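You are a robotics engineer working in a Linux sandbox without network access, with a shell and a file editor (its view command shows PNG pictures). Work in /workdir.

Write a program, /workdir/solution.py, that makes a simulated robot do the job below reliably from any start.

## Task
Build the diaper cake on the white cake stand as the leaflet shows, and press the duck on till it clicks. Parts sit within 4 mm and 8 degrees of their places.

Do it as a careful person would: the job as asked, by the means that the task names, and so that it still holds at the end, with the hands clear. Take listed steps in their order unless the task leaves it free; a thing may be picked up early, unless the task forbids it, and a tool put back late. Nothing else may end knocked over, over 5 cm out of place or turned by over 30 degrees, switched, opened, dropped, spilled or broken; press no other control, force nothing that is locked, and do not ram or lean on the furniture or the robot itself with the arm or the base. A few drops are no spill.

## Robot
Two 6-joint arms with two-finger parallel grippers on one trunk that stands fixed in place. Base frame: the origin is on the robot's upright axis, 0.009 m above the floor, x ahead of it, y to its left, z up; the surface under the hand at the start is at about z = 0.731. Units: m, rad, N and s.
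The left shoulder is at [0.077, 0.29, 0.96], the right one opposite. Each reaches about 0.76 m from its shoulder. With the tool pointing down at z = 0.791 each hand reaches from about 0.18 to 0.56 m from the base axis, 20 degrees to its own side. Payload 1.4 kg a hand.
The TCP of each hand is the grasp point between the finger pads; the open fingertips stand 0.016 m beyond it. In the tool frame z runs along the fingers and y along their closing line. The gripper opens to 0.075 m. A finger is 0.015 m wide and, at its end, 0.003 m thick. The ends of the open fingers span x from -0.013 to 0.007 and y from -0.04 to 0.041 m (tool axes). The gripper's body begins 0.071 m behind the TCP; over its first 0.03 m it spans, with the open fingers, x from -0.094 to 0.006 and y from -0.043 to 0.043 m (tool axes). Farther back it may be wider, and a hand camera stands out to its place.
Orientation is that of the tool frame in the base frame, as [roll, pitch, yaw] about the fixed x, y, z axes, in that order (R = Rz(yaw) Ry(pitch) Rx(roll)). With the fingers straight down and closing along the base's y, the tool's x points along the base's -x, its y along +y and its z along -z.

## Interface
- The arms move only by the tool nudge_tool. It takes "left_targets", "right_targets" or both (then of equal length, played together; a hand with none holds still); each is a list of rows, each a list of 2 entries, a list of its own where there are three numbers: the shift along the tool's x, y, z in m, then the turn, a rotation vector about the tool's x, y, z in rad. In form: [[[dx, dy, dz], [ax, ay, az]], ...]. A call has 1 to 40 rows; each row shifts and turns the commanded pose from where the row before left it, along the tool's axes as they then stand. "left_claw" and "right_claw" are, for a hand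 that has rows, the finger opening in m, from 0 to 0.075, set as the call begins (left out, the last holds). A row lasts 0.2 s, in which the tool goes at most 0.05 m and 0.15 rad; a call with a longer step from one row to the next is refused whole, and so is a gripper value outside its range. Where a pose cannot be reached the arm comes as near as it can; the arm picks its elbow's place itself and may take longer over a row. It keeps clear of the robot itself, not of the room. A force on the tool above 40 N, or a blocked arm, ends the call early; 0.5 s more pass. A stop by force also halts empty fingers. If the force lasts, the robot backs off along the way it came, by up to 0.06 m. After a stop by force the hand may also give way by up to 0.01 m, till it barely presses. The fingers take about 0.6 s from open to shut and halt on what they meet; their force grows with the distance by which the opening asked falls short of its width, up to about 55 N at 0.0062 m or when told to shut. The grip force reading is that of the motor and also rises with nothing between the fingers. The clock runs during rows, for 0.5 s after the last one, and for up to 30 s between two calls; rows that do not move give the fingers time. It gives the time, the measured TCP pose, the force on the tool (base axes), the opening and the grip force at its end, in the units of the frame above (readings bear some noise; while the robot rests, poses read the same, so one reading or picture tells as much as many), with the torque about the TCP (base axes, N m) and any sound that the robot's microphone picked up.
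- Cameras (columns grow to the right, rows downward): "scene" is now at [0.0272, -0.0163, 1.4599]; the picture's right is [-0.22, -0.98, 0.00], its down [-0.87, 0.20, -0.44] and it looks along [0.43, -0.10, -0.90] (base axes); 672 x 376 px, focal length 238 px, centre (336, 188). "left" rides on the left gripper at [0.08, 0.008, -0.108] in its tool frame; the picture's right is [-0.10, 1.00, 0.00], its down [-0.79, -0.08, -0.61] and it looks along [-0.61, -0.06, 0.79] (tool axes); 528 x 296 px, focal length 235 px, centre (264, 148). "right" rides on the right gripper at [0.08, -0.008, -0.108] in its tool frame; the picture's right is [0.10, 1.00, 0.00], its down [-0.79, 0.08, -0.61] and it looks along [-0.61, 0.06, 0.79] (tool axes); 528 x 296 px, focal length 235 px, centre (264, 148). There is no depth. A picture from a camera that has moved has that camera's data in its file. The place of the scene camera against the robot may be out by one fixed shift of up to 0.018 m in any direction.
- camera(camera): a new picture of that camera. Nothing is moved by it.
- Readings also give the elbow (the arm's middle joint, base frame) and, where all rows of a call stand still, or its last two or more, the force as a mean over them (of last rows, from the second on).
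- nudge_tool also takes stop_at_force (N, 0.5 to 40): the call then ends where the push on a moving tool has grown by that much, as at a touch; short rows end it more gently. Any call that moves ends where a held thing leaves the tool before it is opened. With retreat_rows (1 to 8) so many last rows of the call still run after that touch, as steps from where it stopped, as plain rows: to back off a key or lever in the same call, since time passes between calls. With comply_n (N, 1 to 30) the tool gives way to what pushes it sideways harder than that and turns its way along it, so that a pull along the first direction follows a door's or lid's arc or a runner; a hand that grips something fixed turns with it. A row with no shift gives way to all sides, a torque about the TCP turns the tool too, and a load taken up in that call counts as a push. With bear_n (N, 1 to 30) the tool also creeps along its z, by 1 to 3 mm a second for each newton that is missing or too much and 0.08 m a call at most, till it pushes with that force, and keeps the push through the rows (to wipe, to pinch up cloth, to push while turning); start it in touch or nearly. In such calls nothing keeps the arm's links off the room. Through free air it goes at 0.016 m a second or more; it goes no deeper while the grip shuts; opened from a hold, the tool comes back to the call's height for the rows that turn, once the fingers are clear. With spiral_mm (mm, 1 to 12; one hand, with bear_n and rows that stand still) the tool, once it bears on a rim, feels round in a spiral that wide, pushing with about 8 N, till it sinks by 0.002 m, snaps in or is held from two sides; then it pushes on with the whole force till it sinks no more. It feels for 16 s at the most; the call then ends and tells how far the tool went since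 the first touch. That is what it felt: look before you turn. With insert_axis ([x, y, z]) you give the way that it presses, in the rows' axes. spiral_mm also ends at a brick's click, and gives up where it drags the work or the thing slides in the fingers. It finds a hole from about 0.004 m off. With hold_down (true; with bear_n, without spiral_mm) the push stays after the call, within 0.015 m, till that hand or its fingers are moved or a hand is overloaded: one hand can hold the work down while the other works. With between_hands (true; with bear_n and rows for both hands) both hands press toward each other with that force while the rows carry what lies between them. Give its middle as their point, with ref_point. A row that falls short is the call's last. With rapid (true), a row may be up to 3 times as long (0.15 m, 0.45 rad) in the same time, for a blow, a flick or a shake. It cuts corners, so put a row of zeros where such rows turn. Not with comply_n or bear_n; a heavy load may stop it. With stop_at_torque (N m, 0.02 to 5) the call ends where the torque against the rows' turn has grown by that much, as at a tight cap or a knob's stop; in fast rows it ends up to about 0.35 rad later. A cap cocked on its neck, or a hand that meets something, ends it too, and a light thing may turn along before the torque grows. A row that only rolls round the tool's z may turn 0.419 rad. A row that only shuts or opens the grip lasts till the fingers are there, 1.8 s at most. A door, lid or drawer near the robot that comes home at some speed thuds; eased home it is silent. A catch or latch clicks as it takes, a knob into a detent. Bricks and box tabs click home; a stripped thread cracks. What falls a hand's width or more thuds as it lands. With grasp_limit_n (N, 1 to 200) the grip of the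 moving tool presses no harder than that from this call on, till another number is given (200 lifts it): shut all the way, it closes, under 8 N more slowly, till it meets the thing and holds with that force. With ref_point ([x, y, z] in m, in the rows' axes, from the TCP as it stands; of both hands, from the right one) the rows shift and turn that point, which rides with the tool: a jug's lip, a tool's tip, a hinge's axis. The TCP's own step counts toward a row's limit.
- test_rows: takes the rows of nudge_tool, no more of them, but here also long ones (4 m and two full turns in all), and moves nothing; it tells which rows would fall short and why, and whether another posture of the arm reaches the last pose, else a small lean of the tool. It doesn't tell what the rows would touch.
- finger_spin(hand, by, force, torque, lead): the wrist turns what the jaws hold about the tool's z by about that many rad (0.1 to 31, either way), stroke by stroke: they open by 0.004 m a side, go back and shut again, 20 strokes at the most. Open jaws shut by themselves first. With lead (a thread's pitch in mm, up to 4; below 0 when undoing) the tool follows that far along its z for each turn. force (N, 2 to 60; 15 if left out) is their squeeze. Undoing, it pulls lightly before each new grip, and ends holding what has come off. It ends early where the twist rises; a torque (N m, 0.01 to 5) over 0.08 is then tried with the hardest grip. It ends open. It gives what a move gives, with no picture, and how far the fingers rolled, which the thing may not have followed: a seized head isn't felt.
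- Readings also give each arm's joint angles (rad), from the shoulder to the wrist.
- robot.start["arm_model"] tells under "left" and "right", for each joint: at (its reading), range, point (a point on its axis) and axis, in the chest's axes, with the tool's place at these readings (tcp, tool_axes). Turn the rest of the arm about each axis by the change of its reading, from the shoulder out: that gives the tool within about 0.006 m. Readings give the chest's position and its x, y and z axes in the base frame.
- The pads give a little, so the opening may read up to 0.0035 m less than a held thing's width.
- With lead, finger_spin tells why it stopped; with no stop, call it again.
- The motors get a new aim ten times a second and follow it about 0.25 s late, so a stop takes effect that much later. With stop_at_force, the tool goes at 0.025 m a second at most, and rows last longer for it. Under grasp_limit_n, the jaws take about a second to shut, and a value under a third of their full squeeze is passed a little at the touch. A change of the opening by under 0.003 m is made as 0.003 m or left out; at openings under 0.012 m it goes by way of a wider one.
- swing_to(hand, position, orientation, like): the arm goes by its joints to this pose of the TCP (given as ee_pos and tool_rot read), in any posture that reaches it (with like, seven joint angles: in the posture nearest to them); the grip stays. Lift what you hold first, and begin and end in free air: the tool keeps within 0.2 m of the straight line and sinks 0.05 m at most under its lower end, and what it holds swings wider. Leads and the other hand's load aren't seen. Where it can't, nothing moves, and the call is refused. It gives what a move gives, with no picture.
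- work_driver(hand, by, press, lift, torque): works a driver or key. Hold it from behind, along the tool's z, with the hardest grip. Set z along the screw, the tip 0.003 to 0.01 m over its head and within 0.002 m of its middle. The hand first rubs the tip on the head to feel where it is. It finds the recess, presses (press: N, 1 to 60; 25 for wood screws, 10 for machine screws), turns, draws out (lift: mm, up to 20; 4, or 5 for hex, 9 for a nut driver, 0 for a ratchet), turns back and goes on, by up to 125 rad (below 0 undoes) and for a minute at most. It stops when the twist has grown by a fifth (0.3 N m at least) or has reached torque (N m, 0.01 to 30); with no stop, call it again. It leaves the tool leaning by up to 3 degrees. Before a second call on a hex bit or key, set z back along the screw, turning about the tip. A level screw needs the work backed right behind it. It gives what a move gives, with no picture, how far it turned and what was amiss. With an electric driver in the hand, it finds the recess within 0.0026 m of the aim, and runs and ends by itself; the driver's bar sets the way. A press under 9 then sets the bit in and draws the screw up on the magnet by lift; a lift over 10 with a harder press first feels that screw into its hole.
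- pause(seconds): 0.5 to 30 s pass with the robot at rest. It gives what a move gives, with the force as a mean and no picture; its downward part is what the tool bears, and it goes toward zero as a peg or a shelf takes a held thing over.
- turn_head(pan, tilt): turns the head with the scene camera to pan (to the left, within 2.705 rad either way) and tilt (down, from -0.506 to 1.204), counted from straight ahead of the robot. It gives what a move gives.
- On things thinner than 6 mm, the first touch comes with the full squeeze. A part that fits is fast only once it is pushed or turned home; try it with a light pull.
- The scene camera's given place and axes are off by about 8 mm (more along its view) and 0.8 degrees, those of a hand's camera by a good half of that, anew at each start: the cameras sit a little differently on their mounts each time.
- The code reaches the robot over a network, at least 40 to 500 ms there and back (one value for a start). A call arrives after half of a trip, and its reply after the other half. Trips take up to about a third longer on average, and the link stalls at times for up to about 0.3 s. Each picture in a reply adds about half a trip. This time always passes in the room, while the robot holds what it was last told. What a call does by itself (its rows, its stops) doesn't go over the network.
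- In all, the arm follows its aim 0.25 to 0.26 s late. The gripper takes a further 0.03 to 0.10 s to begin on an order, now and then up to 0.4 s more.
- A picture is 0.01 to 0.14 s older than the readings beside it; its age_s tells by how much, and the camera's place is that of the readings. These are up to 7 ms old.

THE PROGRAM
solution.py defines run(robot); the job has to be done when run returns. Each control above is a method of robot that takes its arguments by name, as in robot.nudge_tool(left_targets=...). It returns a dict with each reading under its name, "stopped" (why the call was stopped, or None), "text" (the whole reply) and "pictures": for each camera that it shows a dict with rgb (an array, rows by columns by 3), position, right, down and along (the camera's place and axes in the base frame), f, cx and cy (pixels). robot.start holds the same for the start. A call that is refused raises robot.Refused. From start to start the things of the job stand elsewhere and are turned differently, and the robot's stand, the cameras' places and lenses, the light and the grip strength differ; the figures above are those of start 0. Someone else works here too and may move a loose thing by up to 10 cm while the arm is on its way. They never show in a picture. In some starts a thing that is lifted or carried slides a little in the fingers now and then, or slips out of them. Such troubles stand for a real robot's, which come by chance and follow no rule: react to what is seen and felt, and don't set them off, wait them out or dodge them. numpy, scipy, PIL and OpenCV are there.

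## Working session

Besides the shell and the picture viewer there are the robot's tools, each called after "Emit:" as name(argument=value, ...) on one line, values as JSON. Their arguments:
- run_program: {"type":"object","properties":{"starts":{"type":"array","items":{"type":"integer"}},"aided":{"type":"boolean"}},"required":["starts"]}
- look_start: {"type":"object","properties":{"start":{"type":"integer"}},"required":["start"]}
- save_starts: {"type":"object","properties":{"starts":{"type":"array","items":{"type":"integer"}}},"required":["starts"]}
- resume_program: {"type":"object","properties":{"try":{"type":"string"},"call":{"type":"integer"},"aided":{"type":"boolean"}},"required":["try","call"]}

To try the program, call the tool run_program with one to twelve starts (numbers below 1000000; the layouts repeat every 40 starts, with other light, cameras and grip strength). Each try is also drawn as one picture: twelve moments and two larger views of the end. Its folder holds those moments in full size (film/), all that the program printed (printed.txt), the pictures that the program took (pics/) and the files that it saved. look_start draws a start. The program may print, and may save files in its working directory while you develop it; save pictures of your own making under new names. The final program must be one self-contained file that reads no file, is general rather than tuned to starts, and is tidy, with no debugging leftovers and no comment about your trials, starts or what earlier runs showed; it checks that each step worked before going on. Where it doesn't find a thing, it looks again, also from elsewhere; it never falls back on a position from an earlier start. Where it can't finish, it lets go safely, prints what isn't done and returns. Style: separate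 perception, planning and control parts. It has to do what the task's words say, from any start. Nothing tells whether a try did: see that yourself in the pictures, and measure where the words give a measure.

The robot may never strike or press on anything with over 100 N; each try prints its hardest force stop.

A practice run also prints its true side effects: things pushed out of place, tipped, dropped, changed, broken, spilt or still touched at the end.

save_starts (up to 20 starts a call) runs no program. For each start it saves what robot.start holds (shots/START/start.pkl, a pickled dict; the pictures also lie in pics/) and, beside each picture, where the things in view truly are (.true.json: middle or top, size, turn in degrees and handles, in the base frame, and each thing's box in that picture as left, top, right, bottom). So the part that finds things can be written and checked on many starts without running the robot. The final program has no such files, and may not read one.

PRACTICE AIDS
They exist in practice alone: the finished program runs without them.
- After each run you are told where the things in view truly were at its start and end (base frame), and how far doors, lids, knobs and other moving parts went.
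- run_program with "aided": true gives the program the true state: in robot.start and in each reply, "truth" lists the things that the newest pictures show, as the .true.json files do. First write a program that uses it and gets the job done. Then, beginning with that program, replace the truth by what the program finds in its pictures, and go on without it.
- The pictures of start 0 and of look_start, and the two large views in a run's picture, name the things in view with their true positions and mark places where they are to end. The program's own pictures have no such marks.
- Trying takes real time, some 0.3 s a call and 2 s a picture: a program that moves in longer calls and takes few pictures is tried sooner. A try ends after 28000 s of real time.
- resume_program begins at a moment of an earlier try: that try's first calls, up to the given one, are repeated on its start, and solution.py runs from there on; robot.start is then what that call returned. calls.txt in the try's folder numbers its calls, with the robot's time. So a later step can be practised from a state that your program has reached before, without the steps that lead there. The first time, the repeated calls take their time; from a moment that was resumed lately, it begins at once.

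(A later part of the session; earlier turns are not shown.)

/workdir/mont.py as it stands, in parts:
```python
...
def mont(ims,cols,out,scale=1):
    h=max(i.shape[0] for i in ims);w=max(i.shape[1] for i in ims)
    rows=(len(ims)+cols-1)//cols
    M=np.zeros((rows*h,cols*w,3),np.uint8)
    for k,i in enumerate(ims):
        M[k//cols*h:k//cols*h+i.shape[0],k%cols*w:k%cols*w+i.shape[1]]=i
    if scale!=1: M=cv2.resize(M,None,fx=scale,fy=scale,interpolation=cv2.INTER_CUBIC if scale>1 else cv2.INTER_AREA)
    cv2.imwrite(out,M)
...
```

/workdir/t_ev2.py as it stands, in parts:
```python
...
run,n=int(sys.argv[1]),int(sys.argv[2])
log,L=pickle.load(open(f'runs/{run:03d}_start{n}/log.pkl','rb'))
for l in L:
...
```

Emit:
run_program(starts=[200,203,206,209,212,215,218,221,224,227,230,233])

```text
start 200: the program ran to its end; ended at 1324 s after 767 calls; force stops 0; side effects: none; picture: runs/030_start200/film.png
truly, at the start (base frame, m): cake stand middle [0.416, -0.068, 0.848], turned -81.0 degrees; ribbon band middle [0.392, 0.151, 0.766], turned -72.0 degrees; cake tier middle [0.602, -0.319, 0.765], turned -108.0 degrees; diaper roll middle [0.563, 0.052, 0.786], turned 46.0 degrees; diaper roll middle [0.219, -0.057, 0.786], turned 58.0 degrees; diaper roll middle [0.251, 0.181, 0.786], turned 180.0 degrees; diaper roll middle [0.223, 0.286, 0.786], turned 176.0 degrees; diaper roll middle [0.22, 0.025, 0.786], turned -163.0 degrees; diaper roll middle [0.466, 0.333, 0.786], turned -98.0 degrees; diaper roll middle [0.332, 0.39, 0.786], turned -73.0 degrees; terry roll middle [0.379, -0.459, 0.786], turned -146.0 degrees; terry roll middle [0.424, -0.327, 0.786], turned 55.0 degrees; terry roll middle [0.388, -0.564, 0.786], turned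 -34.0 degrees; terry roll middle [0.287, -0.418, 0.786], turned 24.0 degrees; duck topper middle [0.296, -0.32, 0.76], turned -27.0 degrees
truly, at the end (base frame, m): cake stand middle [0.416, -0.068, 0.848], turned -81.0 degrees; ribbon band middle [0.417, -0.066, 0.782], turned 156.0 degrees; cake tier middle [0.416, -0.067, 0.871], turned 154.0 degrees; diaper roll middle [0.397, -0.113, 0.807], turned -46.0 degrees; diaper roll middle [0.377, -0.036, 0.807], turned 73.0 degrees; diaper roll middle [0.367, -0.081, 0.807], turned 144.0 degrees; diaper roll middle [0.415, -0.018, 0.807], turned -151.0 degrees; terry roll middle [0.428, -0.097, 0.896], turned -42.0 degrees; terry roll middle [0.444, -0.056, 0.896], turned 86.0 degrees; terry roll middle [0.403, -0.038, 0.896], turned 16.0 degrees; terry roll middle [0.388, -0.079, 0.896], turned 104.0 degrees; duck topper middle [0.415, -0.068, 0.976], turned 158.0 degrees; wide purple spool middle [0.241, 0.563, 0.778], turned 6.0 degrees; wide pink spool middle [0.234, 0.63, 0.778], turned 6.0 degrees; wide teal spool middle [0.227, 0.697, 0.778], turned 6.0 degrees; narrow yellow spool middle [0.366, 0.569, 0.778], turned 6.0 degrees
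The cake is built and the duck has clicked.

start 203: the program ran to its end; ended at 1541 s after 840 calls; force stops 0; side effects: none; picture: runs/030_start203/film.png
truly, at the start (base frame, m): cake stand middle [0.443, 0.013, 0.841], turned -77.0 degrees; ribbon band middle [0.469, 0.233, 0.759], turned 94.0 degrees; cake tier middle [0.573, -0.163, 0.758], turned -88.0 degrees; diaper roll middle [0.615, 0.086, 0.778], turned 37.0 degrees; diaper roll middle [0.288, 0.048, 0.778], turned 80.0 degrees; diaper roll middle [0.322, -0.083, 0.778], turned 107.0 degrees; diaper roll middle [0.296, 0.329, 0.778], turned -12.0 degrees; diaper roll middle [0.256, 0.219, 0.778], turned -97.0 degrees; diaper roll middle [0.382, 0.364, 0.778], turned -125.0 degrees; diaper roll middle [0.202, 0.338, 0.778], turned -162.0 degrees; terry roll middle [0.625, -0.317, 0.778], turned -175.0 degrees; terry roll middle [0.392, -0.286, 0.778], turned -165.0 degrees; terry roll middle [0.423, -0.457, 0.778], turned -68.0 degrees; terry roll middle [0.443, -0.355, 0.778], turned -132.0 degrees; duck topper middle [0.538, -0.335, 0.752], turned 59.0 degrees; diaper cake leaflet middle [0.677, 0.39, 0.869], turned -82.0 degrees
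truly, at the end (base frame, m): cake stand middle [0.443, 0.013, 0.841], turned -77.0 degrees; ribbon band middle [0.445, 0.013, 0.775], turned 75.0 degrees; cake tier middle [0.443, 0.013, 0.864], turned 75.0 degrees; diaper roll middle [0.394, 0.027, 0.799], turned 0.0 degrees; diaper roll middle [0.402, -0.015, 0.799], turned 164.0 degrees; diaper roll middle [0.424, 0.058, 0.799], turned 57.0 degrees; diaper roll middle [0.44, -0.037, 0.799], turned -122.0 degrees; terry roll middle [0.47, 0.028, 0.888], turned -128.0 degrees; terry roll middle [0.428, 0.04, 0.888], turned -139.0 degrees; terry roll middle [0.458, -0.012, 0.888], turned 39.0 degrees; terry roll middle [0.417, -0.002, 0.888], turned -93.0 degrees; duck topper middle [0.443, 0.014, 0.968], turned 76.0 degrees; wide purple spool middle [0.196, 0.638, 0.77], turned 13.0 degrees; wide pink spool middle [0.181, 0.703, 0.77], turned 13.0 degrees; narrow yellow spool middle [0.32, 0.659, 0.77], turned 13.0 degrees; narrow red spool middle [0.308, 0.712, 0.77], turned 13.0 degrees
The cake is built and the duck has clicked.

start 206: the program ran to its end; ended at 1855 s after 944 calls; force stops 0; side effects: none; picture: runs/030_start206/film.png
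truly, at the start (base frame, m): cake stand middle [0.447, -0.168, 0.849], turned -96.0 degrees; ribbon band middle [0.575, 0.131, 0.767], turned -98.0 degrees; cake tier middle [0.607, -0.347, 0.766], turned 175.0 degrees; diaper roll middle [0.321, 0.0, 0.786], turned -155.0 degrees; diaper roll middle [0.517, 0.341, 0.786], turned 40.0 degrees; diaper roll middle [0.295, -0.131, 0.786], turned 55.0 degrees; diaper roll middle [0.463, 0.002, 0.786], turned 138.0 degrees; diaper roll middle [0.596, -0.014, 0.786], turned 1.0 degrees; diaper roll middle [0.328, 0.19, 0.786], turned 89.0 degrees; diaper roll middle [0.408, 0.263, 0.786], turned -121.0 degrees; terry roll middle [0.236, -0.226, 0.786], turned 85.0 degrees; terry roll middle [0.386, 0.074, 0.786], turned -139.0 degrees; terry roll middle [0.393, -0.332, 0.786], turned 167.0 degrees; terry roll middle [0.44, -0.499, 0.786], turned 10.0 degrees; duck topper middle [0.207, -0.49, 0.761], turned 17.0 degrees
truly, at the end (base frame, m): cake stand middle [0.447, -0.168, 0.849], turned -96.0 degrees; ribbon band middle [0.448, -0.166, 0.783], turned 139.0 degrees; cake tier middle [0.447, -0.167, 0.872], turned 139.0 degrees; diaper roll middle [0.413, -0.203, 0.807], turned 72.0 degrees; diaper roll middle [0.418, -0.128, 0.807], turned 17.0 degrees; diaper roll middle [0.461, -0.12, 0.807], turned 53.0 degrees; diaper roll middle [0.493, -0.149, 0.807], turned 76.0 degrees; diaper roll middle [0.395, -0.164, 0.807], turned 72.0 degrees; terry roll middle [0.445, -0.137, 0.896], turned 124.0 degrees; terry roll middle [0.448, -0.2, 0.896], turned -130.0 degrees; terry roll middle [0.417, -0.17, 0.896], turned 170.0 degrees; terry roll middle [0.478, -0.166, 0.896], turned 56.0 degrees; duck topper middle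 [0.446, -0.167, 0.976], turned 135.0 degrees; wide purple spool middle [0.442, 0.53, 0.778], turned -11.0 degrees; wide pink spool middle [0.455, 0.596, 0.778], turned -11.0 degrees; wide teal spool middle [0.467, 0.662, 0.778], turned -11.0 degrees
The cake is built and the duck has clicked.

start 209: the program ran to its end; ended at 1512 s after 796 calls; force stops 0; side effects: none; picture: runs/030_start209/film.png
truly, at the start (base frame, m): cake stand middle [0.508, -0.153, 0.852], turned -12.0 degrees; ribbon band middle [0.652, 0.057, 0.77], turned -88.0 degrees; cake tier middle [0.586, -0.387, 0.769], turned -9.0 degrees; diaper roll middle [0.677, -0.268, 0.79], turned -156.0 degrees; diaper roll middle [0.584, 0.263, 0.79], turned -33.0 degrees; diaper roll middle [0.487, 0.301, 0.79], turned 23.0 degrees; diaper roll middle [0.368, -0.045, 0.79], turned -121.0 degrees; diaper roll middle [0.502, 0.154, 0.79], turned 154.0 degrees; diaper roll middle [0.432, 0.091, 0.79], turned -67.0 degrees; diaper roll middle [0.587, 0.354, 0.79], turned 14.0 degrees; terry roll middle [0.476, -0.371, 0.79], turned -96.0 degrees; terry roll middle [0.394, -0.306, 0.79], turned -72.0 degrees; terry roll middle [0.325, -0.399, 0.79], turned -43.0 degrees; terry roll middle [0.479, -0.001, 0.79], turned 171.0 degrees; duck topper middle [0.387, -0.502, 0.764], turned -148.0 degrees; wide purple spool middle [0.537, 0.519, 0.782], turned -9.0 degrees
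truly, at the end (base frame, m): cake stand middle [0.508, -0.153, 0.852], turned -12.0 degrees; ribbon band middle [0.509, -0.155, 0.786], turned 44.0 degrees; cake tier middle [0.509, -0.155, 0.875], turned 43.0 degrees; diaper roll middle [0.458, -0.157, 0.811], turned -60.0 degrees; diaper roll middle [0.514, -0.104, 0.811], turned 1.0 degrees; diaper roll middle [0.48, -0.196, 0.811], turned -149.0 degrees; diaper roll middle [0.474, -0.118, 0.811], turned 96.0 degrees; terry roll middle [0.508, -0.184, 0.9], turned -22.0 degrees; terry roll middle [0.51, -0.124, 0.9], turned -73.0 degrees; terry roll middle [0.478, -0.155, 0.9], turned -28.0 degrees; duck topper middle [0.509, -0.153, 0.979], turned 44.0 degrees; wide purple spool middle [0.537, 0.519, 0.782], turned -9.0 degrees
Not done: diaper roll: 1 of 7 not in place

start 212: the program ran to its end; ended at 1040 s after 634 calls; force stops 0; side effects: none; picture: runs/030_start212/film.png
truly, at the start (base frame, m): cake stand middle [0.439, -0.117, 0.84], turned -103.0 degrees; ribbon band middle [0.562, 0.15, 0.758], turned -119.0 degrees; cake tier middle [0.518, -0.363, 0.757], turned -82.0 degrees; diaper roll middle [0.249, -0.258, 0.777], turned 38.0 degrees; diaper roll middle [0.506, 0.408, 0.777], turned 62.0 degrees; diaper roll middle [0.382, 0.042, 0.777], turned 176.0 degrees; diaper roll middle [0.373, 0.162, 0.777], turned 14.0 degrees; diaper roll middle [0.307, 0.098, 0.777], turned -175.0 degrees; diaper roll middle [0.69, 0.282, 0.777], turned -19.0 degrees; diaper roll middle [0.534, 0.309, 0.777], turned 156.0 degrees; terry roll middle [0.637, -0.02, 0.777], turned 173.0 degrees; terry roll middle [0.602, -0.081, 0.777], turned -77.0 degrees; terry roll middle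 [0.358, -0.302, 0.777], turned -153.0 degrees; terry roll middle [0.266, -0.427, 0.777], turned 5.0 degrees; duck topper middle [0.409, -0.508, 0.751], turned 16.0 degrees; wide purple spool middle [0.499, 0.569, 0.769], turned -13.0 degrees
truly, at the end (base frame, m): cake stand middle [0.439, -0.117, 0.84], turned -103.0 degrees; ribbon band middle [0.441, -0.116, 0.774], turned 139.0 degrees; cake tier middle [0.439, -0.117, 0.863], turned 138.0 degrees; diaper roll middle [0.404, -0.153, 0.798], turned -57.0 degrees; diaper roll middle [0.41, -0.076, 0.798], turned 37.0 degrees; diaper roll middle [0.389, -0.114, 0.798], turned 166.0 degrees; diaper roll middle [0.453, -0.07, 0.798], turned 88.0 degrees; terry roll middle [0.409, -0.117, 0.887], turned -154.0 degrees; terry roll middle [0.442, -0.148, 0.887], turned -68.0 degrees; terry roll middle [0.438, -0.087, 0.887], turned -69.0 degrees; terry roll middle [0.47, -0.115, 0.887], turned 46.0 degrees; duck topper middle [0.439, -0.117, 0.967], turned 138.0 degrees; wide purple spool middle [0.499, 0.569, 0.769], turned -13.0 degrees
The cake is built and the duck has clicked.

start 215: the program ran to its end; ended at 1443 s after 917 calls; force stops 0; side effects: none; picture: runs/030_start215/film.png
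truly, at the start (base frame, m): cake stand middle [0.467, -0.096, 0.855], turned -171.0 degrees; ribbon band middle [0.548, 0.178, 0.773], turned -84.0 degrees; cake tier middle [0.482, -0.299, 0.772], turned -166.0 degrees; diaper roll middle [0.428, 0.105, 0.792], turned 106.0 degrees; diaper roll middle [0.336, 0.068, 0.792], turned -63.0 degrees; diaper roll middle [0.42, 0.177, 0.792], turned 23.0 degrees; diaper roll middle [0.663, 0.019, 0.792], turned -120.0 degrees; diaper roll middle [0.308, 0.136, 0.792], turned 114.0 degrees; diaper roll middle [0.325, 0.24, 0.792], turned 53.0 degrees; diaper roll middle [0.498, 0.305, 0.792], turned 49.0 degrees; terry roll middle [0.374, -0.339, 0.792], turned -88.0 degrees; terry roll middle [0.631, -0.107, 0.792], turned 42.0 degrees; terry roll middle [0.377, -0.431, 0.792], turned 74.0 degrees; terry roll middle [0.492, -0.476, 0.792], turned -95.0 degrees; duck topper middle [0.592, -0.462, 0.767], turned 116.0 degrees; wide purple spool middle [0.339, 0.586, 0.784], turned 6.0 degrees
truly, at the end (base frame, m): cake stand middle [0.467, -0.096, 0.855], turned -171.0 degrees; ribbon band middle [0.468, -0.094, 0.789], turned 143.0 degrees; cake tier middle [0.466, -0.096, 0.878], turned 142.0 degrees; diaper roll middle [0.436, -0.133, 0.813], turned -110.0 degrees; diaper roll middle [0.436, -0.058, 0.813], turned 26.0 degrees; diaper roll middle [0.418, -0.096, 0.813], turned 71.0 degrees; diaper roll middle [0.477, -0.048, 0.813], turned -18.0 degrees; terry roll middle [0.463, -0.066, 0.902], turned -79.0 degrees; terry roll middle [0.436, -0.099, 0.902], turned 6.0 degrees; terry roll middle [0.468, -0.128, 0.902], turned 160.0 degrees; terry roll middle [0.497, -0.092, 0.902], turned -44.0 degrees;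 duck topper middle [0.466, -0.095, 0.982], turned 141.0 degrees; wide purple spool middle [0.339, 0.586, 0.784], turned 6.0 degrees; wide pink spool middle [0.332, 0.653, 0.784], turned 6.0 degrees; wide teal spool middle [0.325, 0.72, 0.784], turned 6.0 degrees; spool rest middle [0.328, 0.687, 0.757], turned -84.0 degrees
The cake is built and the duck has clicked.

start 218: the program ran to its end; ended at 1247 s after 646 calls; force stops 0; side effects: none; picture: runs/030_start218/film.png
truly, at the start (base frame, m): cake stand middle [0.478, -0.08, 0.851], turned -88.0 degrees; ribbon band middle [0.54, 0.151, 0.769], turned -110.0 degrees; cake tier middle [0.743, -0.285, 0.768], turned 105.0 degrees; diaper roll middle [0.339, 0.068, 0.788], turned 112.0 degrees; diaper roll middle [0.276, -0.115, 0.788], turned 37.0 degrees; diaper roll middle [0.337, 0.0, 0.788], turned 103.0 degrees; diaper roll middle [0.365, 0.362, 0.788], turned 2.0 degrees; diaper roll middle [0.271, -0.006, 0.788], turned -106.0 degrees; diaper roll middle [0.573, 0.338, 0.788], turned -107.0 degrees; diaper roll middle [0.293, 0.182, 0.788], turned 2.0 degrees; terry roll middle [0.508, -0.459, 0.788], turned 109.0 degrees; terry roll middle [0.508, -0.24, 0.788], turned -47.0 degrees; terry roll middle [0.549, -0.377, 0.788], turned 156.0 degrees; terry roll middle [0.373, -0.364, 0.788], turned 134.0 degrees; duck topper middle [0.533, -0.533, 0.763], turned 170.0 degrees
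truly, at the end (base frame, m): cake stand middle [0.478, -0.08, 0.851], turned -88.0 degrees; ribbon band middle [0.48, -0.079, 0.785], turned 130.0 degrees; cake tier middle [0.478, -0.081, 0.874], turned 128.0 degrees; diaper roll middle [0.48, -0.131, 0.809], turned 80.0 degrees; diaper roll middle [0.498, -0.034, 0.809], turned 30.0 degrees; diaper roll middle [0.441, -0.114, 0.809], turned 114.0 degrees; diaper roll middle [0.453, -0.036, 0.809], turned 12.0 degrees; diaper roll middle [0.428, -0.071, 0.809], turned -145.0 degrees; terry roll middle [0.48, -0.049, 0.898], turned -164.0 degrees; terry roll middle [0.508, -0.08, 0.898], turned -74.0 degrees; terry roll middle [0.475, -0.11, 0.898], turned -142.0 degrees; terry roll middle [0.447, -0.079, 0.898], turned 135.0 degrees; duck topper middle [0.477, -0.08, 0.978], turned 127.0 degrees; wide purple spool middle [0.35, 0.579, 0.78], turned 2.0 degrees; wide pink spool middle [0.347, 0.646, 0.78], turned 2.0 degrees; wide teal spool middle [0.345, 0.713, 0.78], turned 2.0 degrees
Setback: the fingers did not get round the cake tier
The cake is built and the duck has clicked.

start 221: the program ran to its end; ended at 1626 s after 877 calls; force stops 0; side effects: none; picture: runs/030_start221/film.png
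truly, at the start (base frame, m): cake stand middle [0.574, -0.078, 0.837], turned -74.0 degrees; ribbon band middle [0.571, 0.134, 0.755], turned 9.0 degrees; cake tier middle [0.767, -0.27, 0.754], turned 59.0 degrees; diaper roll middle [0.459, -0.273, 0.774], turned -146.0 degrees; diaper roll middle [0.372, -0.034, 0.774], turned 87.0 degrees; diaper roll middle [0.415, 0.203, 0.774], turned 122.0 degrees; diaper roll middle [0.375, 0.278, 0.774], turned -10.0 degrees; diaper roll middle [0.454, 0.075, 0.774], turned -28.0 degrees; diaper roll middle [0.595, 0.306, 0.774], turned -87.0 degrees; diaper roll middle [0.359, 0.117, 0.774], turned 119.0 degrees; terry roll middle [0.535, -0.247, 0.774], turned -54.0 degrees; terry roll middle [0.582, -0.454, 0.774], turned -83.0 degrees; terry roll middle [0.561, -0.331, 0.774], turned 56.0 degrees; terry roll middle [0.502, -0.428, 0.774], turned -175.0 degrees; duck topper middle [0.785, -0.423, 0.749], turned 155.0 degrees; wide purple spool middle [0.332, 0.55, 0.766], turned 12.0 degrees
truly, at the end (base frame, m): cake stand middle [0.574, -0.078, 0.837], turned -74.0 degrees; ribbon band middle [0.575, -0.08, 0.771], turned 47.0 degrees; cake tier middle [0.575, -0.078, 0.86], turned 51.0 degrees; diaper roll middle [0.537, -0.046, 0.795], turned -129.0 degrees; diaper roll middle [0.524, -0.09, 0.795], turned 124.0 degrees; diaper roll middle [0.576, -0.027, 0.795], turned -25.0 degrees; diaper roll middle [0.551, -0.122, 0.795], turned -50.0 degrees; terry roll middle [0.576, -0.109, 0.884], turned 5.0 degrees; terry roll middle [0.605, -0.077, 0.884], turned -71.0 degrees; terry roll middle [0.572, -0.049, 0.884], turned 143.0 degrees; terry roll middle [0.543, -0.08, 0.884], turned -163.0 degrees; duck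 topper middle [0.819, -0.415, 0.749], turned 172.0 degrees; wide purple spool middle [0.332, 0.55, 0.766], turned 12.0 degrees; wide pink spool middle [0.319, 0.617, 0.766], turned 12.0 degrees; wide teal spool middle [0.305, 0.683, 0.766], turned 12.0 degrees; spool rest middle [0.312, 0.65, 0.739], turned -78.0 degrees
Setback: the duck topper is no longer where it was
Setback: no hand can bring the duck topper to its place
Setback: no hand can bring the duck topper to its place
Setback: no hand can bring the duck topper to its place
Setback: no hand can bring the duck topper to its place
Setback: no hand can bring the duck topper to its place
Setback: no hand can bring the duck topper to its place
Setback: no hand can bring the duck topper to its place
Setback: no hand can bring the duck topper to its place
Setback: no hand can bring the duck topper to its place
Setback: no hand can bring the duck topper to its place
Setback: no hand can bring the duck topper to its place
Setback: no hand can bring the duck topper to its place
Setback: no hand can bring the duck topper to its place
Not done: diaper roll: 1 of 7 not in place; duck topper: 1 of 1 not in place; the duck has not clicked

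start 224: the program ran to its end; ended at 1553 s after 813 calls; force stops 0; side effects: none; picture: runs/030_start224/film.png
truly, at the start (base frame, m): cake stand middle [0.553, 0.123, 0.841], turned -83.0 degrees; ribbon band middle [0.582, 0.472, 0.759], turned -95.0 degrees; cake tier middle [0.751, -0.062, 0.758], turned 177.0 degrees; diaper roll middle [0.37, 0.071, 0.778], turned -113.0 degrees; diaper roll middle [0.309, 0.42, 0.778], turned 125.0 degrees; diaper roll middle [0.492, 0.312, 0.778], turned 13.0 degrees; diaper roll middle [0.385, 0.345, 0.778], turned -6.0 degrees; diaper roll middle [0.439, 0.43, 0.778], turned 147.0 degrees; diaper roll middle [0.347, 0.158, 0.778], turned -148.0 degrees; diaper roll middle [0.332, 0.559, 0.778], turned -39.0 degrees; terry roll middle [0.437, -0.249, 0.778], turned -65.0 degrees; terry roll middle [0.647, -0.213, 0.778], turned 79.0 degrees; terry roll middle [0.584, -0.265, 0.778], turned 158.0 degrees; terry roll middle [0.415, -0.055, 0.778], turned 63.0 degrees; duck topper middle [0.544, -0.045, 0.752], turned 52.0 degrees; wide purple spool middle [0.327, 0.754, 0.77], turned 9.0 degrees
truly, at the end (base frame, m): cake stand middle [0.553, 0.123, 0.841], turned -83.0 degrees; ribbon band middle [0.554, 0.125, 0.775], turned 138.0 degrees; cake tier middle [0.554, 0.124, 0.864], turned 139.0 degrees; diaper roll middle [0.522, 0.163, 0.799], turned 179.0 degrees; diaper roll middle [0.517, 0.085, 0.799], turned 13.0 degrees; diaper roll middle [0.56, 0.074, 0.799], turned -147.0 degrees; diaper roll middle [0.503, 0.124, 0.799], turned -130.0 degrees; terry roll middle [0.55, 0.154, 0.888], turned -66.0 degrees; terry roll middle [0.523, 0.122, 0.888], turned 75.0 degrees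; terry roll middle [0.553, 0.093, 0.888], turned -160.0 degrees; terry roll middle [0.584, 0.123, 0.888], turned 101.0 degrees; duck topper middle [0.552, 0.124, 0.968], turned 142.0 degrees; wide purple spool middle [0.327, 0.754, 0.77], turned 9.0 degrees; wide pink spool middle [0.316, 0.821, 0.77], turned 9.0 degrees
The cake is built and the duck has clicked.

start 227: the program ran to its end; ended at 1495 s after 816 calls; force stops 0; side effects: none; picture: runs/030_start227/film.png
truly, at the start (base frame, m): cake stand middle [0.581, -0.005, 0.837], turned -83.0 degrees; ribbon band middle [0.6, 0.213, 0.755], turned -169.0 degrees; cake tier middle [0.713, -0.277, 0.754], turned 142.0 degrees; diaper roll middle [0.429, 0.132, 0.774], turned -66.0 degrees; diaper roll middle [0.4, 0.229, 0.774], turned -156.0 degrees; diaper roll middle [0.38, 0.42, 0.774], turned -142.0 degrees; diaper roll middle [0.433, -0.028, 0.774], turned 14.0 degrees; diaper roll middle [0.389, 0.335, 0.774], turned 94.0 degrees; diaper roll middle [0.479, 0.425, 0.774], turned -93.0 degrees; terry roll middle [0.446, -0.201, 0.774], turned 157.0 degrees; terry roll middle [0.426, -0.35, 0.774], turned 14.0 degrees; terry roll middle [0.451, -0.12, 0.774], turned -98.0 degrees; terry roll middle [0.552, -0.241, 0.774], turned 142.0 degrees; duck topper middle [0.512, -0.362, 0.749], turned -138.0 degrees
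truly, at the end (base frame, m): cake stand middle [0.581, -0.005, 0.837], turned -83.0 degrees; ribbon band middle [0.581, -0.003, 0.771], turned 177.0 degrees; cake tier middle [0.581, -0.005, 0.86], turned 180.0 degrees; diaper roll middle [0.576, -0.056, 0.795], turned -169.0 degrees; diaper roll middle [0.534, 0.007, 0.795], turned 167.0 degrees; diaper roll middle [0.559, 0.04, 0.795], turned 55.0 degrees; diaper roll middle [0.54, -0.034, 0.795], turned -140.0 degrees; terry roll middle [0.561, 0.018, 0.884], turned -172.0 degrees; terry roll middle [0.561, -0.026, 0.884], turned 85.0 degrees; terry roll middle [0.602, -0.03, 0.884], turned -17.0 degrees; terry roll middle [0.604, 0.015, 0.884], turned 169.0 degrees; duck topper middle [0.58, -0.005, 0.964], turned 179.0 degrees; wide purple spool middle [0.363, 0.634, 0.766], turned 10.0 degrees; wide pink spool middle [0.351, 0.7, 0.766], turned 10.0 degrees; wide teal spool middle [0.34, 0.767, 0.766], turned 10.0 degrees; spool rest middle [0.346, 0.734, 0.739], turned -80.0 degrees
The cake is built and the duck has clicked.

start 230: the program ran to its end; ended at 1484 s after 851 calls; force stops 0; side effects: none; picture: runs/030_start230/film.png
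truly, at the start (base frame, m): cake stand middle [0.424, 0.02, 0.853], turned -87.0 degrees; ribbon band middle [0.436, 0.268, 0.77], turned -97.0 degrees; cake tier middle [0.196, -0.303, 0.769], turned -17.0 degrees; diaper roll middle [0.228, 0.081, 0.79], turned 123.0 degrees; diaper roll middle [0.271, 0.173, 0.79], turned 58.0 degrees; diaper roll middle [0.326, 0.498, 0.79], turned 140.0 degrees; diaper roll middle [0.305, 0.271, 0.79], turned -5.0 degrees; diaper roll middle [0.453, 0.415, 0.79], turned 92.0 degrees; diaper roll middle [0.261, 0.368, 0.79], turned 134.0 degrees; diaper roll middle [0.334, 0.399, 0.79], turned 158.0 degrees; terry roll middle [0.455, -0.283, 0.79], turned -84.0 degrees; terry roll middle [0.328, -0.163, 0.79], turned -43.0 degrees; terry roll middle [0.241, -0.124, 0.79], turned 142.0 degrees; terry roll middle [0.199, -0.027, 0.79], turned 97.0 degrees; duck topper middle [0.53, -0.186, 0.764], turned -130.0 degrees; diaper cake leaflet middle [0.705, 0.274, 0.88], turned -104.0 degrees
truly, at the end (base frame, m): cake stand middle [0.424, 0.02, 0.853], turned -87.0 degrees; ribbon band middle [0.422, 0.022, 0.786], turned -162.0 degrees; cake tier middle [0.424, 0.021, 0.875], turned -162.0 degrees; diaper roll middle [0.395, -0.022, 0.811], turned 39.0 degrees; diaper roll middle [0.438, -0.027, 0.811], turned 57.0 degrees; diaper roll middle [0.39, 0.057, 0.811], turned 44.0 degrees; diaper roll middle [0.375, 0.018, 0.811], turned 32.0 degrees; diaper roll middle [0.429, 0.07, 0.811], turned 142.0 degrees; terry roll middle [0.397, 0.034, 0.9], turned -80.0 degrees; terry roll middle [0.452, 0.006, 0.9], turned -7.0 degrees; terry roll middle [0.438, 0.047, 0.9], turned 130.0 degrees; terry roll middle [0.411, -0.007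, 0.9], turned 1.0 degrees; duck topper middle [0.423, 0.02, 0.98], turned -160.0 degrees; wide purple spool middle [0.336, 0.672, 0.782], turned -3.0 degrees; wide pink spool middle [0.34, 0.74, 0.782], turned -3.0 degrees; narrow yellow spool middle [0.46, 0.658, 0.782], turned -3.0 degrees
The cake is built and the duck has clicked.

start 233: the program ran to its end; ended at 3558 s after 1474 calls; force stops 0; side effects: cake duck on the floor; picture: runs/030_start233/film.png
truly, at the start (base frame, m): cake stand middle [0.434, -0.039, 0.843], turned -94.0 degrees; ribbon band middle [0.513, 0.178, 0.761], turned -73.0 degrees; cake tier middle [0.614, -0.201, 0.76], turned 0.0 degrees; diaper roll middle [0.337, 0.405, 0.78], turned -146.0 degrees; diaper roll middle [0.367, 0.114, 0.78], turned -160.0 degrees; diaper roll middle [0.273, -0.174, 0.78], turned -24.0 degrees; diaper roll middle [0.268, -0.007, 0.78], turned -114.0 degrees; diaper roll middle [0.3, 0.208, 0.78], turned -179.0 degrees; diaper roll middle [0.334, 0.302, 0.78], turned 12.0 degrees; diaper roll middle [0.427, 0.345, 0.78], turned 5.0 degrees; terry roll middle [0.25, -0.344, 0.78], turned 172.0 degrees; terry roll middle [0.292, -0.27, 0.78], turned 180.0 degrees; terry roll middle [0.577, -0.379, 0.78], turned 171.0 degrees; terry roll middle [0.447, -0.225, 0.78], turned 37.0 degrees; duck topper middle [0.372, -0.477, 0.754], turned 62.0 degrees
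truly, at the end (base frame, m): cake stand middle [0.434, -0.039, 0.843], turned -94.0 degrees; ribbon band middle [0.435, -0.037, 0.777], turned 133.0 degrees; cake tier middle [0.434, -0.038, 0.866], turned 133.0 degrees; diaper roll middle [0.397, -0.071, 0.801], turned 103.0 degrees; diaper roll middle [0.436, -0.089, 0.801], turned -133.0 degrees; diaper roll middle [0.451, 0.008, 0.801], turned -17.0 degrees; diaper roll middle [0.386, -0.029, 0.801], turned -131.0 degrees; diaper roll middle [0.409, 0.006, 0.801], turned -23.0 degrees; terry roll middle [0.404, -0.038, 0.89], turned -121.0 degrees; terry roll middle [0.434, -0.008, 0.89], turned -176.0 degrees; terry roll middle [0.432, -0.069, 0.89], turned -126.0 degrees; terry roll middle [0.464, -0.04, 0.89], turned 45.0 degrees; wide purple spool middle [0.349, 0.588, 0.772], turned -1.0 degrees; wide pink spool middle [0.349, 0.656, 0.772], turned -1.0 degrees; wide teal spool middle [0.35, 0.723, 0.772], turned -1.0 degrees; spool rest middle [0.35, 0.69, 0.745], turned -91.0 degrees
Setback: the duck topper has slipped out of the fingers
Setback: a duck topper is not to be seen
Setback: a duck topper is not to be seen
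Setback: a duck topper is not to be seen
Setback: a duck topper is not to be seen
Setback: a duck topper is not to be seen
Setback: a duck topper is not to be seen
Setback: a duck topper is not to be seen
Setback: a duck topper is not to be seen
Setback: a duck topper is not to be seen
Setback: a duck topper is not to be seen
Setback: a duck topper is not to be seen
Setback: a duck topper is not to be seen
Setback: a duck topper is not to be seen
Not done: duck topper: 1 of 1 not in place; the duck has not clicked
```

```bash
cd /workdir && ls runs/030_start221 runs/030_start233 | head -30; ls runs/030_start233/pics | wc -l; grep -n -i -E "thud|left the|slip" runs/030_start233/calls.txt | head; head -c 600 runs/030_start233/calls.txt
```

```text
runs/030_start221:
calls.txt
film
film.png
pics
printed.txt
solution.py

runs/030_start233:
calls.txt
film
film.png
pics
printed.txt
solution.py
1060
1 2.4 s nudge_tool
2 2.5 s camera
3 4.5 s nudge_tool
4 4.6 s camera
5 8.3 s nudge_tool
6 10.9 s nudge_tool
7 11.1 s camera
8 13.0 s nudge_tool
9 13.1 s camera
10 15.4 s nudge_tool
11 15.5 s camera
12 20.6 s nudge_tool
13 20.7 s camera
14 23.5 s nudge_tool
15 23.6 s camera
16 28.8 s nudge_tool
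17 33.0 s nudge_tool
18 33.1 s camera
19 35.9 s nudge_tool
20 36.0 s camera
21 41.1 s nudge_tool
22 46.6 s nudge_tool
23 46.7 s camera
24 52.7 s nudge_tool
25 57.4 s nudge_tool
26 57.5 s camera
27 91.0 s nudge_tool
28 91.1 s camera
29 91.4 s camera
30 93.1 s nudge_tool
31 94.8 s nudge_tool
32 96.0 s nudge
```

View /workdir/runs/030_start233/film.png

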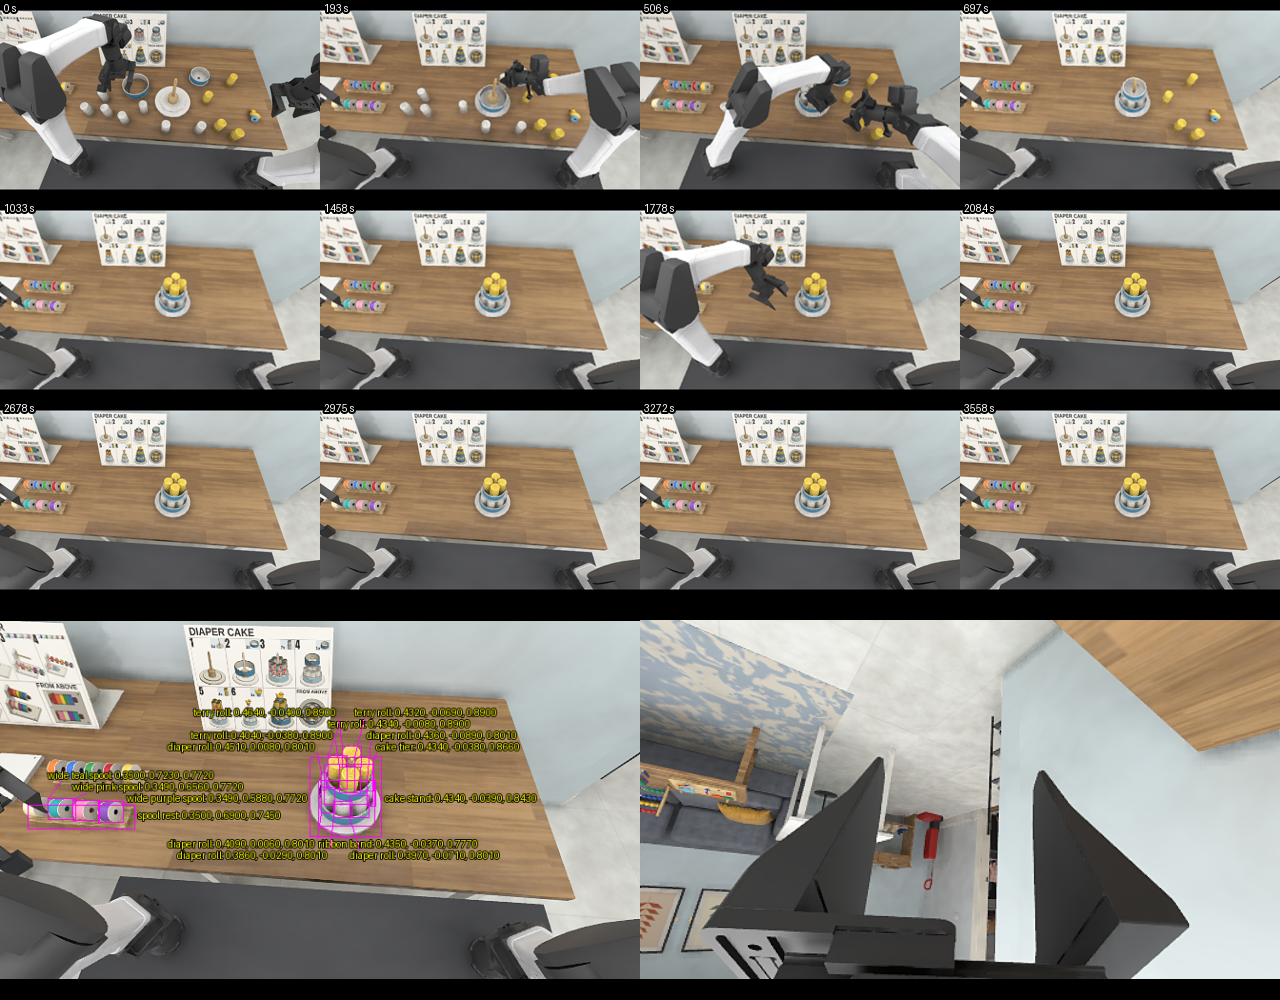

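```bash
cd /workdir && awk '$2>880 && $2<1080' runs/030_start233/calls.txt | awk '{printf "%s:%s%s ", $1,$2,substr($4,1,1)}'; echo; ls runs/030_start233/pics | sed -n '1,6p'; cat mont.py; cat src/p4_control.py
```

```text
534:881.3n 535:885.2n 536:885.3c 537:885.5c 538:885.8c 539:887.6n 540:888.8n 541:889.0c 542:889.2c 543:890.9n 544:892.5n 545:894.0n 546:895.6n 547:897.2n 548:898.6n 549:899.6n 550:899.7c 551:900.0c 552:901.1n 553:903.1n 554:905.0n 555:905.1c 556:905.3c 557:909.2n 558:910.8n 559:910.9c 560:919.4n 561:919.5c 562:919.8c 563:921.5n 564:923.1n 565:924.4n 566:926.0n 567:927.2n 568:928.5n 569:930.1n 570:931.7n 571:933.3n 572:935.0n 573:937.5n 574:939.4n 575:939.5c 576:944.4n 577:944.5c 578:946.4n 579:948.5n 580:949.6n 581:950.6n 582:952.6n 583:954.5n 584:954.6c 585:957.4n 586:957.5c 587:957.8c 588:959.6n 589:960.8n 590:962.2n 591:963.5n 592:964.5n 593:966.1n 594:968.9n 595:970.5n 596:970.6c 597:973.4n 598:976.8n 599:977.0c 600:984.7n 601:986.2n 602:986.3c 603:993.9n 604:994.9n 605:999.3n 606:999.4c 607:1004.6n 608:1004.7c 609:1009.5n 610:1009.6c 611:1015.0n 612:1021.5n 613:1021.6c 614:1025.1n 615:1025.2c 616:1032.6n 617:1039.7n 618:1040.5n 619:1040.6c 620:1044.3n 621:1044.4c 622:1050.7n 623:1055.8n 624:1055.9c 625:1059.4n 626:1059.5c 627:1066.6n 628:1070.5n 629:1070.6c 630:1074.7n 631:1074.8c 632:1078.7n 633:1078.8c 
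000_left.json
000_left.png
000_right.json
000_right.png
000_scene.json
000_scene.png
import sys,cv2,numpy as np
def mont(ims,cols,out,scale=1):
    h=max(i.shape[0] for i in ims);w=max(i.shape[1] for i in ims)
    rows=(len(ims)+cols-1)//cols
    M=np.zeros((rows*h,cols*w,3),np.uint8)
    for k,i in enumerate(ims):
        M[k//cols*h:k//cols*h+i.shape[0],k%cols*w:k%cols*w+i.shape[1]]=i
    if scale!=1: M=cv2.resize(M,None,fx=scale,fy=scale,interpolation=cv2.INTER_CUBIC if scale>1 else cv2.INTER_AREA)
    cv2.imwrite(out,M)
if __name__=='__main__':
    out,cols,scale=sys.argv[1],int(sys.argv[2]),float(sys.argv[3])
    ims=[]
    for f in sys.argv[4:]:
        i=cv2.imread(f); cv2.putText(i,f[-28:],(3,12),0,0.4,(0,0,255),1); ims.append(i)
    mont(ims,cols,out,scale)


# ======================================================================================
# Control: friction makes each joint trail its aim, so the aim leads by what was last needed.
# ======================================================================================

class Arm:
    PLAY = np.array([.004, .012, .011, .008, .007, .006])
    STIFFNESS = np.array([80, 80, 80, 11, 10, 10])  # N m per rad
    ROW_SHIFT, ROW_TURN, MOST_ROWS = 0.048, 0.145, 32

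    def __init__(self, world, side):
        self.world, self.side, self.model = world, side, world.arms[side]
        self.aim, self.wanted = self.model.joints.copy(), self.model.joints.copy()
        self.way = np.ones(6, int)  # the way that each joint was last driven
        self.moved = np.zeros(6, bool)  # the joints that the last move drove
        self.lead = np.array([0 * self.PLAY, self.PLAY, -self.PLAY])  # by way, then by joint
        self.reply = world.robot.start

    @staticmethod
    def steps(path):
        tools = link_frames(np.asarray(path))[:, 6]
        moves = inverse(tools[:-1]) @ tools[1:]
        return np.stack([moves[:, :3, 3], rotation_vector(moves)], 1)

    def row_counts(self, path):
        return (length(self.steps(path)) / [self.ROW_SHIFT, self.ROW_TURN]).max(1)

    def send(self, aims, claw=None, rest=0, **options):
        """Drives the aim through these joint angles. Tells whether the call ran to its end."""
        path = [self.aim]
        for aim in aims:
            count = int(1.1 * self.row_counts([path[-1], aim])[0]) + 1
            path += list(np.linspace(path[-1], aim, count + 1)[1:])
        path += [path[-1]] * rest
        if claw is not None:
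            options[self.side + '_claw'] = float(np.clip(claw, 0, WIDE_OPEN))
        for first in range(0, len(path) - 1, self.MOST_ROWS):
            stretch = path[first:first + self.MOST_ROWS + 1]
            options[self.side + '_targets'] = self.steps(stretch).round(7).tolist()
            self.reply = self.world.robot.nudge_tool(**options)
            self.world.read(self.reply)
            self.aim = stretch[-1]
            if self.reply['stopped'] or any('out of reach' in key for key in self.reply):
                self.wanted = self.model.joints.copy()
                self.aim = self.wanted + (0 if self.reply['stopped'] else self.lead[self.way, range(6)])
                return False
        return True

    def drive(self, path, free=True, **options):
        """Takes the joints through these angles, one row each. In free air it learns the leads."""
        aims, turning_point = [], self.model.joints
        moved = np.zeros(6, bool)
        for joints in path:
            going = abs(joints - turning_point) > .003
            self.way = np.where(going, np.sign(joints - turning_point), self.way).astype(int)
            turning_point, moved = np.where(going, joints, turning_point), moved | going
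            aims.append(np.where(moved, joints + self.lead[self.way, range(6)], self.aim))
        self.wanted, self.moved = np.array(path[-1]), moved
        done = self.send(np.clip(aims, JOINT_LOW - .005, JOINT_HIGH + .005), **options)
        self.model.slack = self.way.astype(float)
        if done and free:
            self.learn()
        return done

    def learn(self):
        teachable = self.moved & (self.aim > JOINT_LOW) & (self.aim < JOINT_HIGH)
        self.lead[self.way, range(6)] += .6 * teachable * np.clip(self.wanted - self.model.joints, -.02, .02)
        self.lead = self.lead.clip(-.045, .045)

    def follow(self, corners, pace=1.0, **options):
        """Goes along straight lines in joint space, easing in and out."""
        corners = np.vstack([self.model.joints, corners])
        dense = np.vstack([corners[:1]] + [np.linspace(a, b, 9)[1:] for a, b in zip(corners, corners[1:])])
        covered_rows = np.r_[0, np.cumsum(self.row_counts(dense) + 1e-9)]
        count = int(covered_rows[-1] / (.8 * pace)) + 3
        speeds = np.minimum(np.minimum(np.arange(count), np.arange(count)[::-1]) + .7, 2.5)
        marks = np.cumsum(speeds) / speeds.sum() * covered_rows[-1]
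        return self.drive(np.transpose([np.interp(marks, covered_rows, column) for column in dense.T]), **options)

    @property
    def load(self):
        return next((part for part in self.world.parts if part.holder is self.model), None)

    def check(self, done):
        why = self.reply['stopped'] or 'out of reach'
        for part in self.world.parts:
            if part.holder and ('left the tool' in why or part.holder.gap < GRIPS[part.kind].held[0]):
                part.lose()
                raise Slipped(f'the {part.kind.name} has slipped out of the fingers')
        if not done:
            raise self.setback(f'the {self.side} arm did not get there: {why}')

    def setback(self, why):
        """A failure, whose posture later plans will avoid."""
        self.model.setbacks.append(self.model.joints)
        return Failed(why)

    def travel(self, goal, **options):
        """Goes to these joint angles, clear of everything. Tells whether there was a way."""
        path = Space(self.world, self.model, with_other_arm=True, with_load=True).path(goal)
        if path is not None:
            self.check(self.follow(path, .7 if self.load else 1, **options))
        return path is not None

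    def park(self):
        goal = park_joints(self.side)
        if abs(goal - self.model.joints).max() > .1 and not self.travel(goal):
            raise Failed(f'the {self.side} arm finds no way back')

    def glide(self, tool, step=0.007, start=None, **options):
        """Moves the tool along a straight line to this pose."""
        start = self.model.tool if start is None else start
        move = np.r_[tool[:3, 3] - start[:3, 3], rotation_vector(tool @ inverse(start))]
        count = int(max(length(move[:3]), .12 * length(move[3:])) / step) + 1
        tools = np.array([displaced(start, share * move) for share in np.linspace(0, 1, count + 1)[1:]])
        self.check(self.drive(self.model.solve(tools, self.way_between(start, tool)), **options))

    def way_between(self, start, end):
        change = self.model.solve(end) - self.model.solve(start)
        return np.where(abs(change) > .003, np.sign(change), self.way)

    def miss(self, tool, point=(0, 0, 0)):
        """How far a point that rides with the tool is from where this tool pose would have it."""
        return ((self.model.tool - tool) @ np.r_[point, 1])[:3]

    def settle(self, tool, tolerance, point=(0, 0, 0), upright_weight=0.5, tries=8):
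        """Runs up to the pose, each joint the way it turns for going down, till the tool is there."""
        way = self.way_between(tool, shift(z=-.03) @ tool)
        joints = self.model.solve(tool, way)
        for attempt in range(tries):
            near = length(self.miss(tool, point) * [1, 1, upright_weight]) < tolerance * (1 + .1 * attempt)
            if near and (self.way == way)[1:4].all():
                break
            self.check(self.drive([joints - back * way * self.PLAY for back in (1, 1, .6, .25, 0)]))

    def lower(self, tool, depth):
        """Goes straight down from this pose in ever shorter stages, until something holds the tool up.
        Tells how far above the end it has stayed."""
        lead = self.lead.copy()
        for left in (.085, .06, .036, .018, .008, .003, 0):
            if left < depth - .004 or not left:
                goal = shift(z=left - depth) @ tool
                self.glide(goal, min(.005, .0015 + left / 8), free=False)
                for _ in range(2):
                    if self.miss(goal)[Z] > (.005 if left else .0025):
                        self.learn()
                        self.glide(goal, .002, free=False)
                if self.miss(goal)[Z] > .005:
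                    break
                if left:
                    self.learn()
        short = self.miss(shift(z=-depth) @ tool)[Z]
        if short > .003:
            self.lead = lead
        return short

    def feel_round(self, depth):
        """Circles ever wider with a light push down. Tells whether the tool has sunk that far."""
        start = self.model.tool
        for radius in (.0012, .002, .0028, .0036, .0045):
            spiral = circle(radius * np.minimum(np.arange(1, 15) / 3, 1), -.007, np.arange(14) * 30 * DEG)
            self.check(self.drive(self.model.solve(shift(*np.vstack([spiral, [0, 0, -.007]]).T) @ start), free=False))
            if self.miss(start)[Z] < -depth:
                return True
        return False

    def push_down(self, point, forces):
        """Presses a point of the tool straight down, harder and harder, and eases off again: each
        joint is wound up like a spring by its share of the load. It ends at the duck's click."""
        frames, relaxed = self.model.frames(self.model.joints), self.aim
        axes = frames[range(6), :3, JOINT_AXES]
        wind_up = -np.cross(axes, carry(frames[6], point[None]) - frames[:6, :3, 3])[:, Z] / self.STIFFNESS
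        for force in forces:
            before, loaded = self.model.tool, self.model.joints
            done = self.send(np.linspace(self.aim, relaxed + force * wind_up, 5)[1:], rest=2)
            if self.reply['stopped']:  # the aim is then where the joints stood before they sprang back
                self.aim = loaded
            if self.world.clicked or not done or length(self.miss(before, point)) > .008:
                break
        self.check(self.send(np.linspace(self.aim, relaxed, 9)[1:], rest=1))

    def grip(self, opening, force=200):
        self.check(self.send([], claw=opening, rest=1, grasp_limit_n=force))
```

```bash
cd /workdir && ls runs/030_start233/pics/*.png | sed 's/.*\///' | tr '\n' ' ' | cut -c1-200; echo; grep -c camera runs/030_start233/calls.txt; awk '$4=="camera"{n++; if($1>=559 && $1<=608) printf "%s=%d ", $1, n}' runs/030_start233/calls.txt
```

```text
000_left.png 000_right.png 000_scene.png 002_left.png 004_left.png 008_right.png 010_right.png 013_scene.png 016_left.png 018_left.png 022_right.png 025_right.png 030_right.png 034_left.png 037_scene.

527
559=181 561=182 562=183 575=184 577=185 584=186 586=187 587=188 596=189 599=190 602=191 606=192 608=193 
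```

```bash
cd /workdir && cat > pc.py <<'E'
"""pc.py RUN START cols scale from to: montage of an unaided run's pictures by call number"""
import sys,glob,cv2
from mont import mont
run,n,cols,scale,a,b=int(sys.argv[1]),sys.argv[2],int(sys.argv[3]),float(sys.argv[4]),int(sys.argv[5]),int(sys.argv[6])
d=f'runs/{run:03d}_start{n}'
fs=sorted(glob.glob(d+'/pics/*.png'),key=lambda f:int(f.split('/')[-1].split('_')[0]))[3:]
calls=[int(l.split()[0]) for l in open(d+'/calls.txt') if 'camera' in l]
ims=[]
for c,f in zip(calls,fs):
    if a<=c<=b:
        i=cv2.imread(f);i=cv2.resize(i,(528,296)) if 'scene' in f else i
        cv2.putText(i,f'{c} '+f.split('/')[-1],(3,14),0,.5,(0,0,255),1);ims.append(i)
mont(ims,cols,'v/a.png',scale)
E
python pc.py 30 233 3 1 559 606
```

```text
(no output)
```

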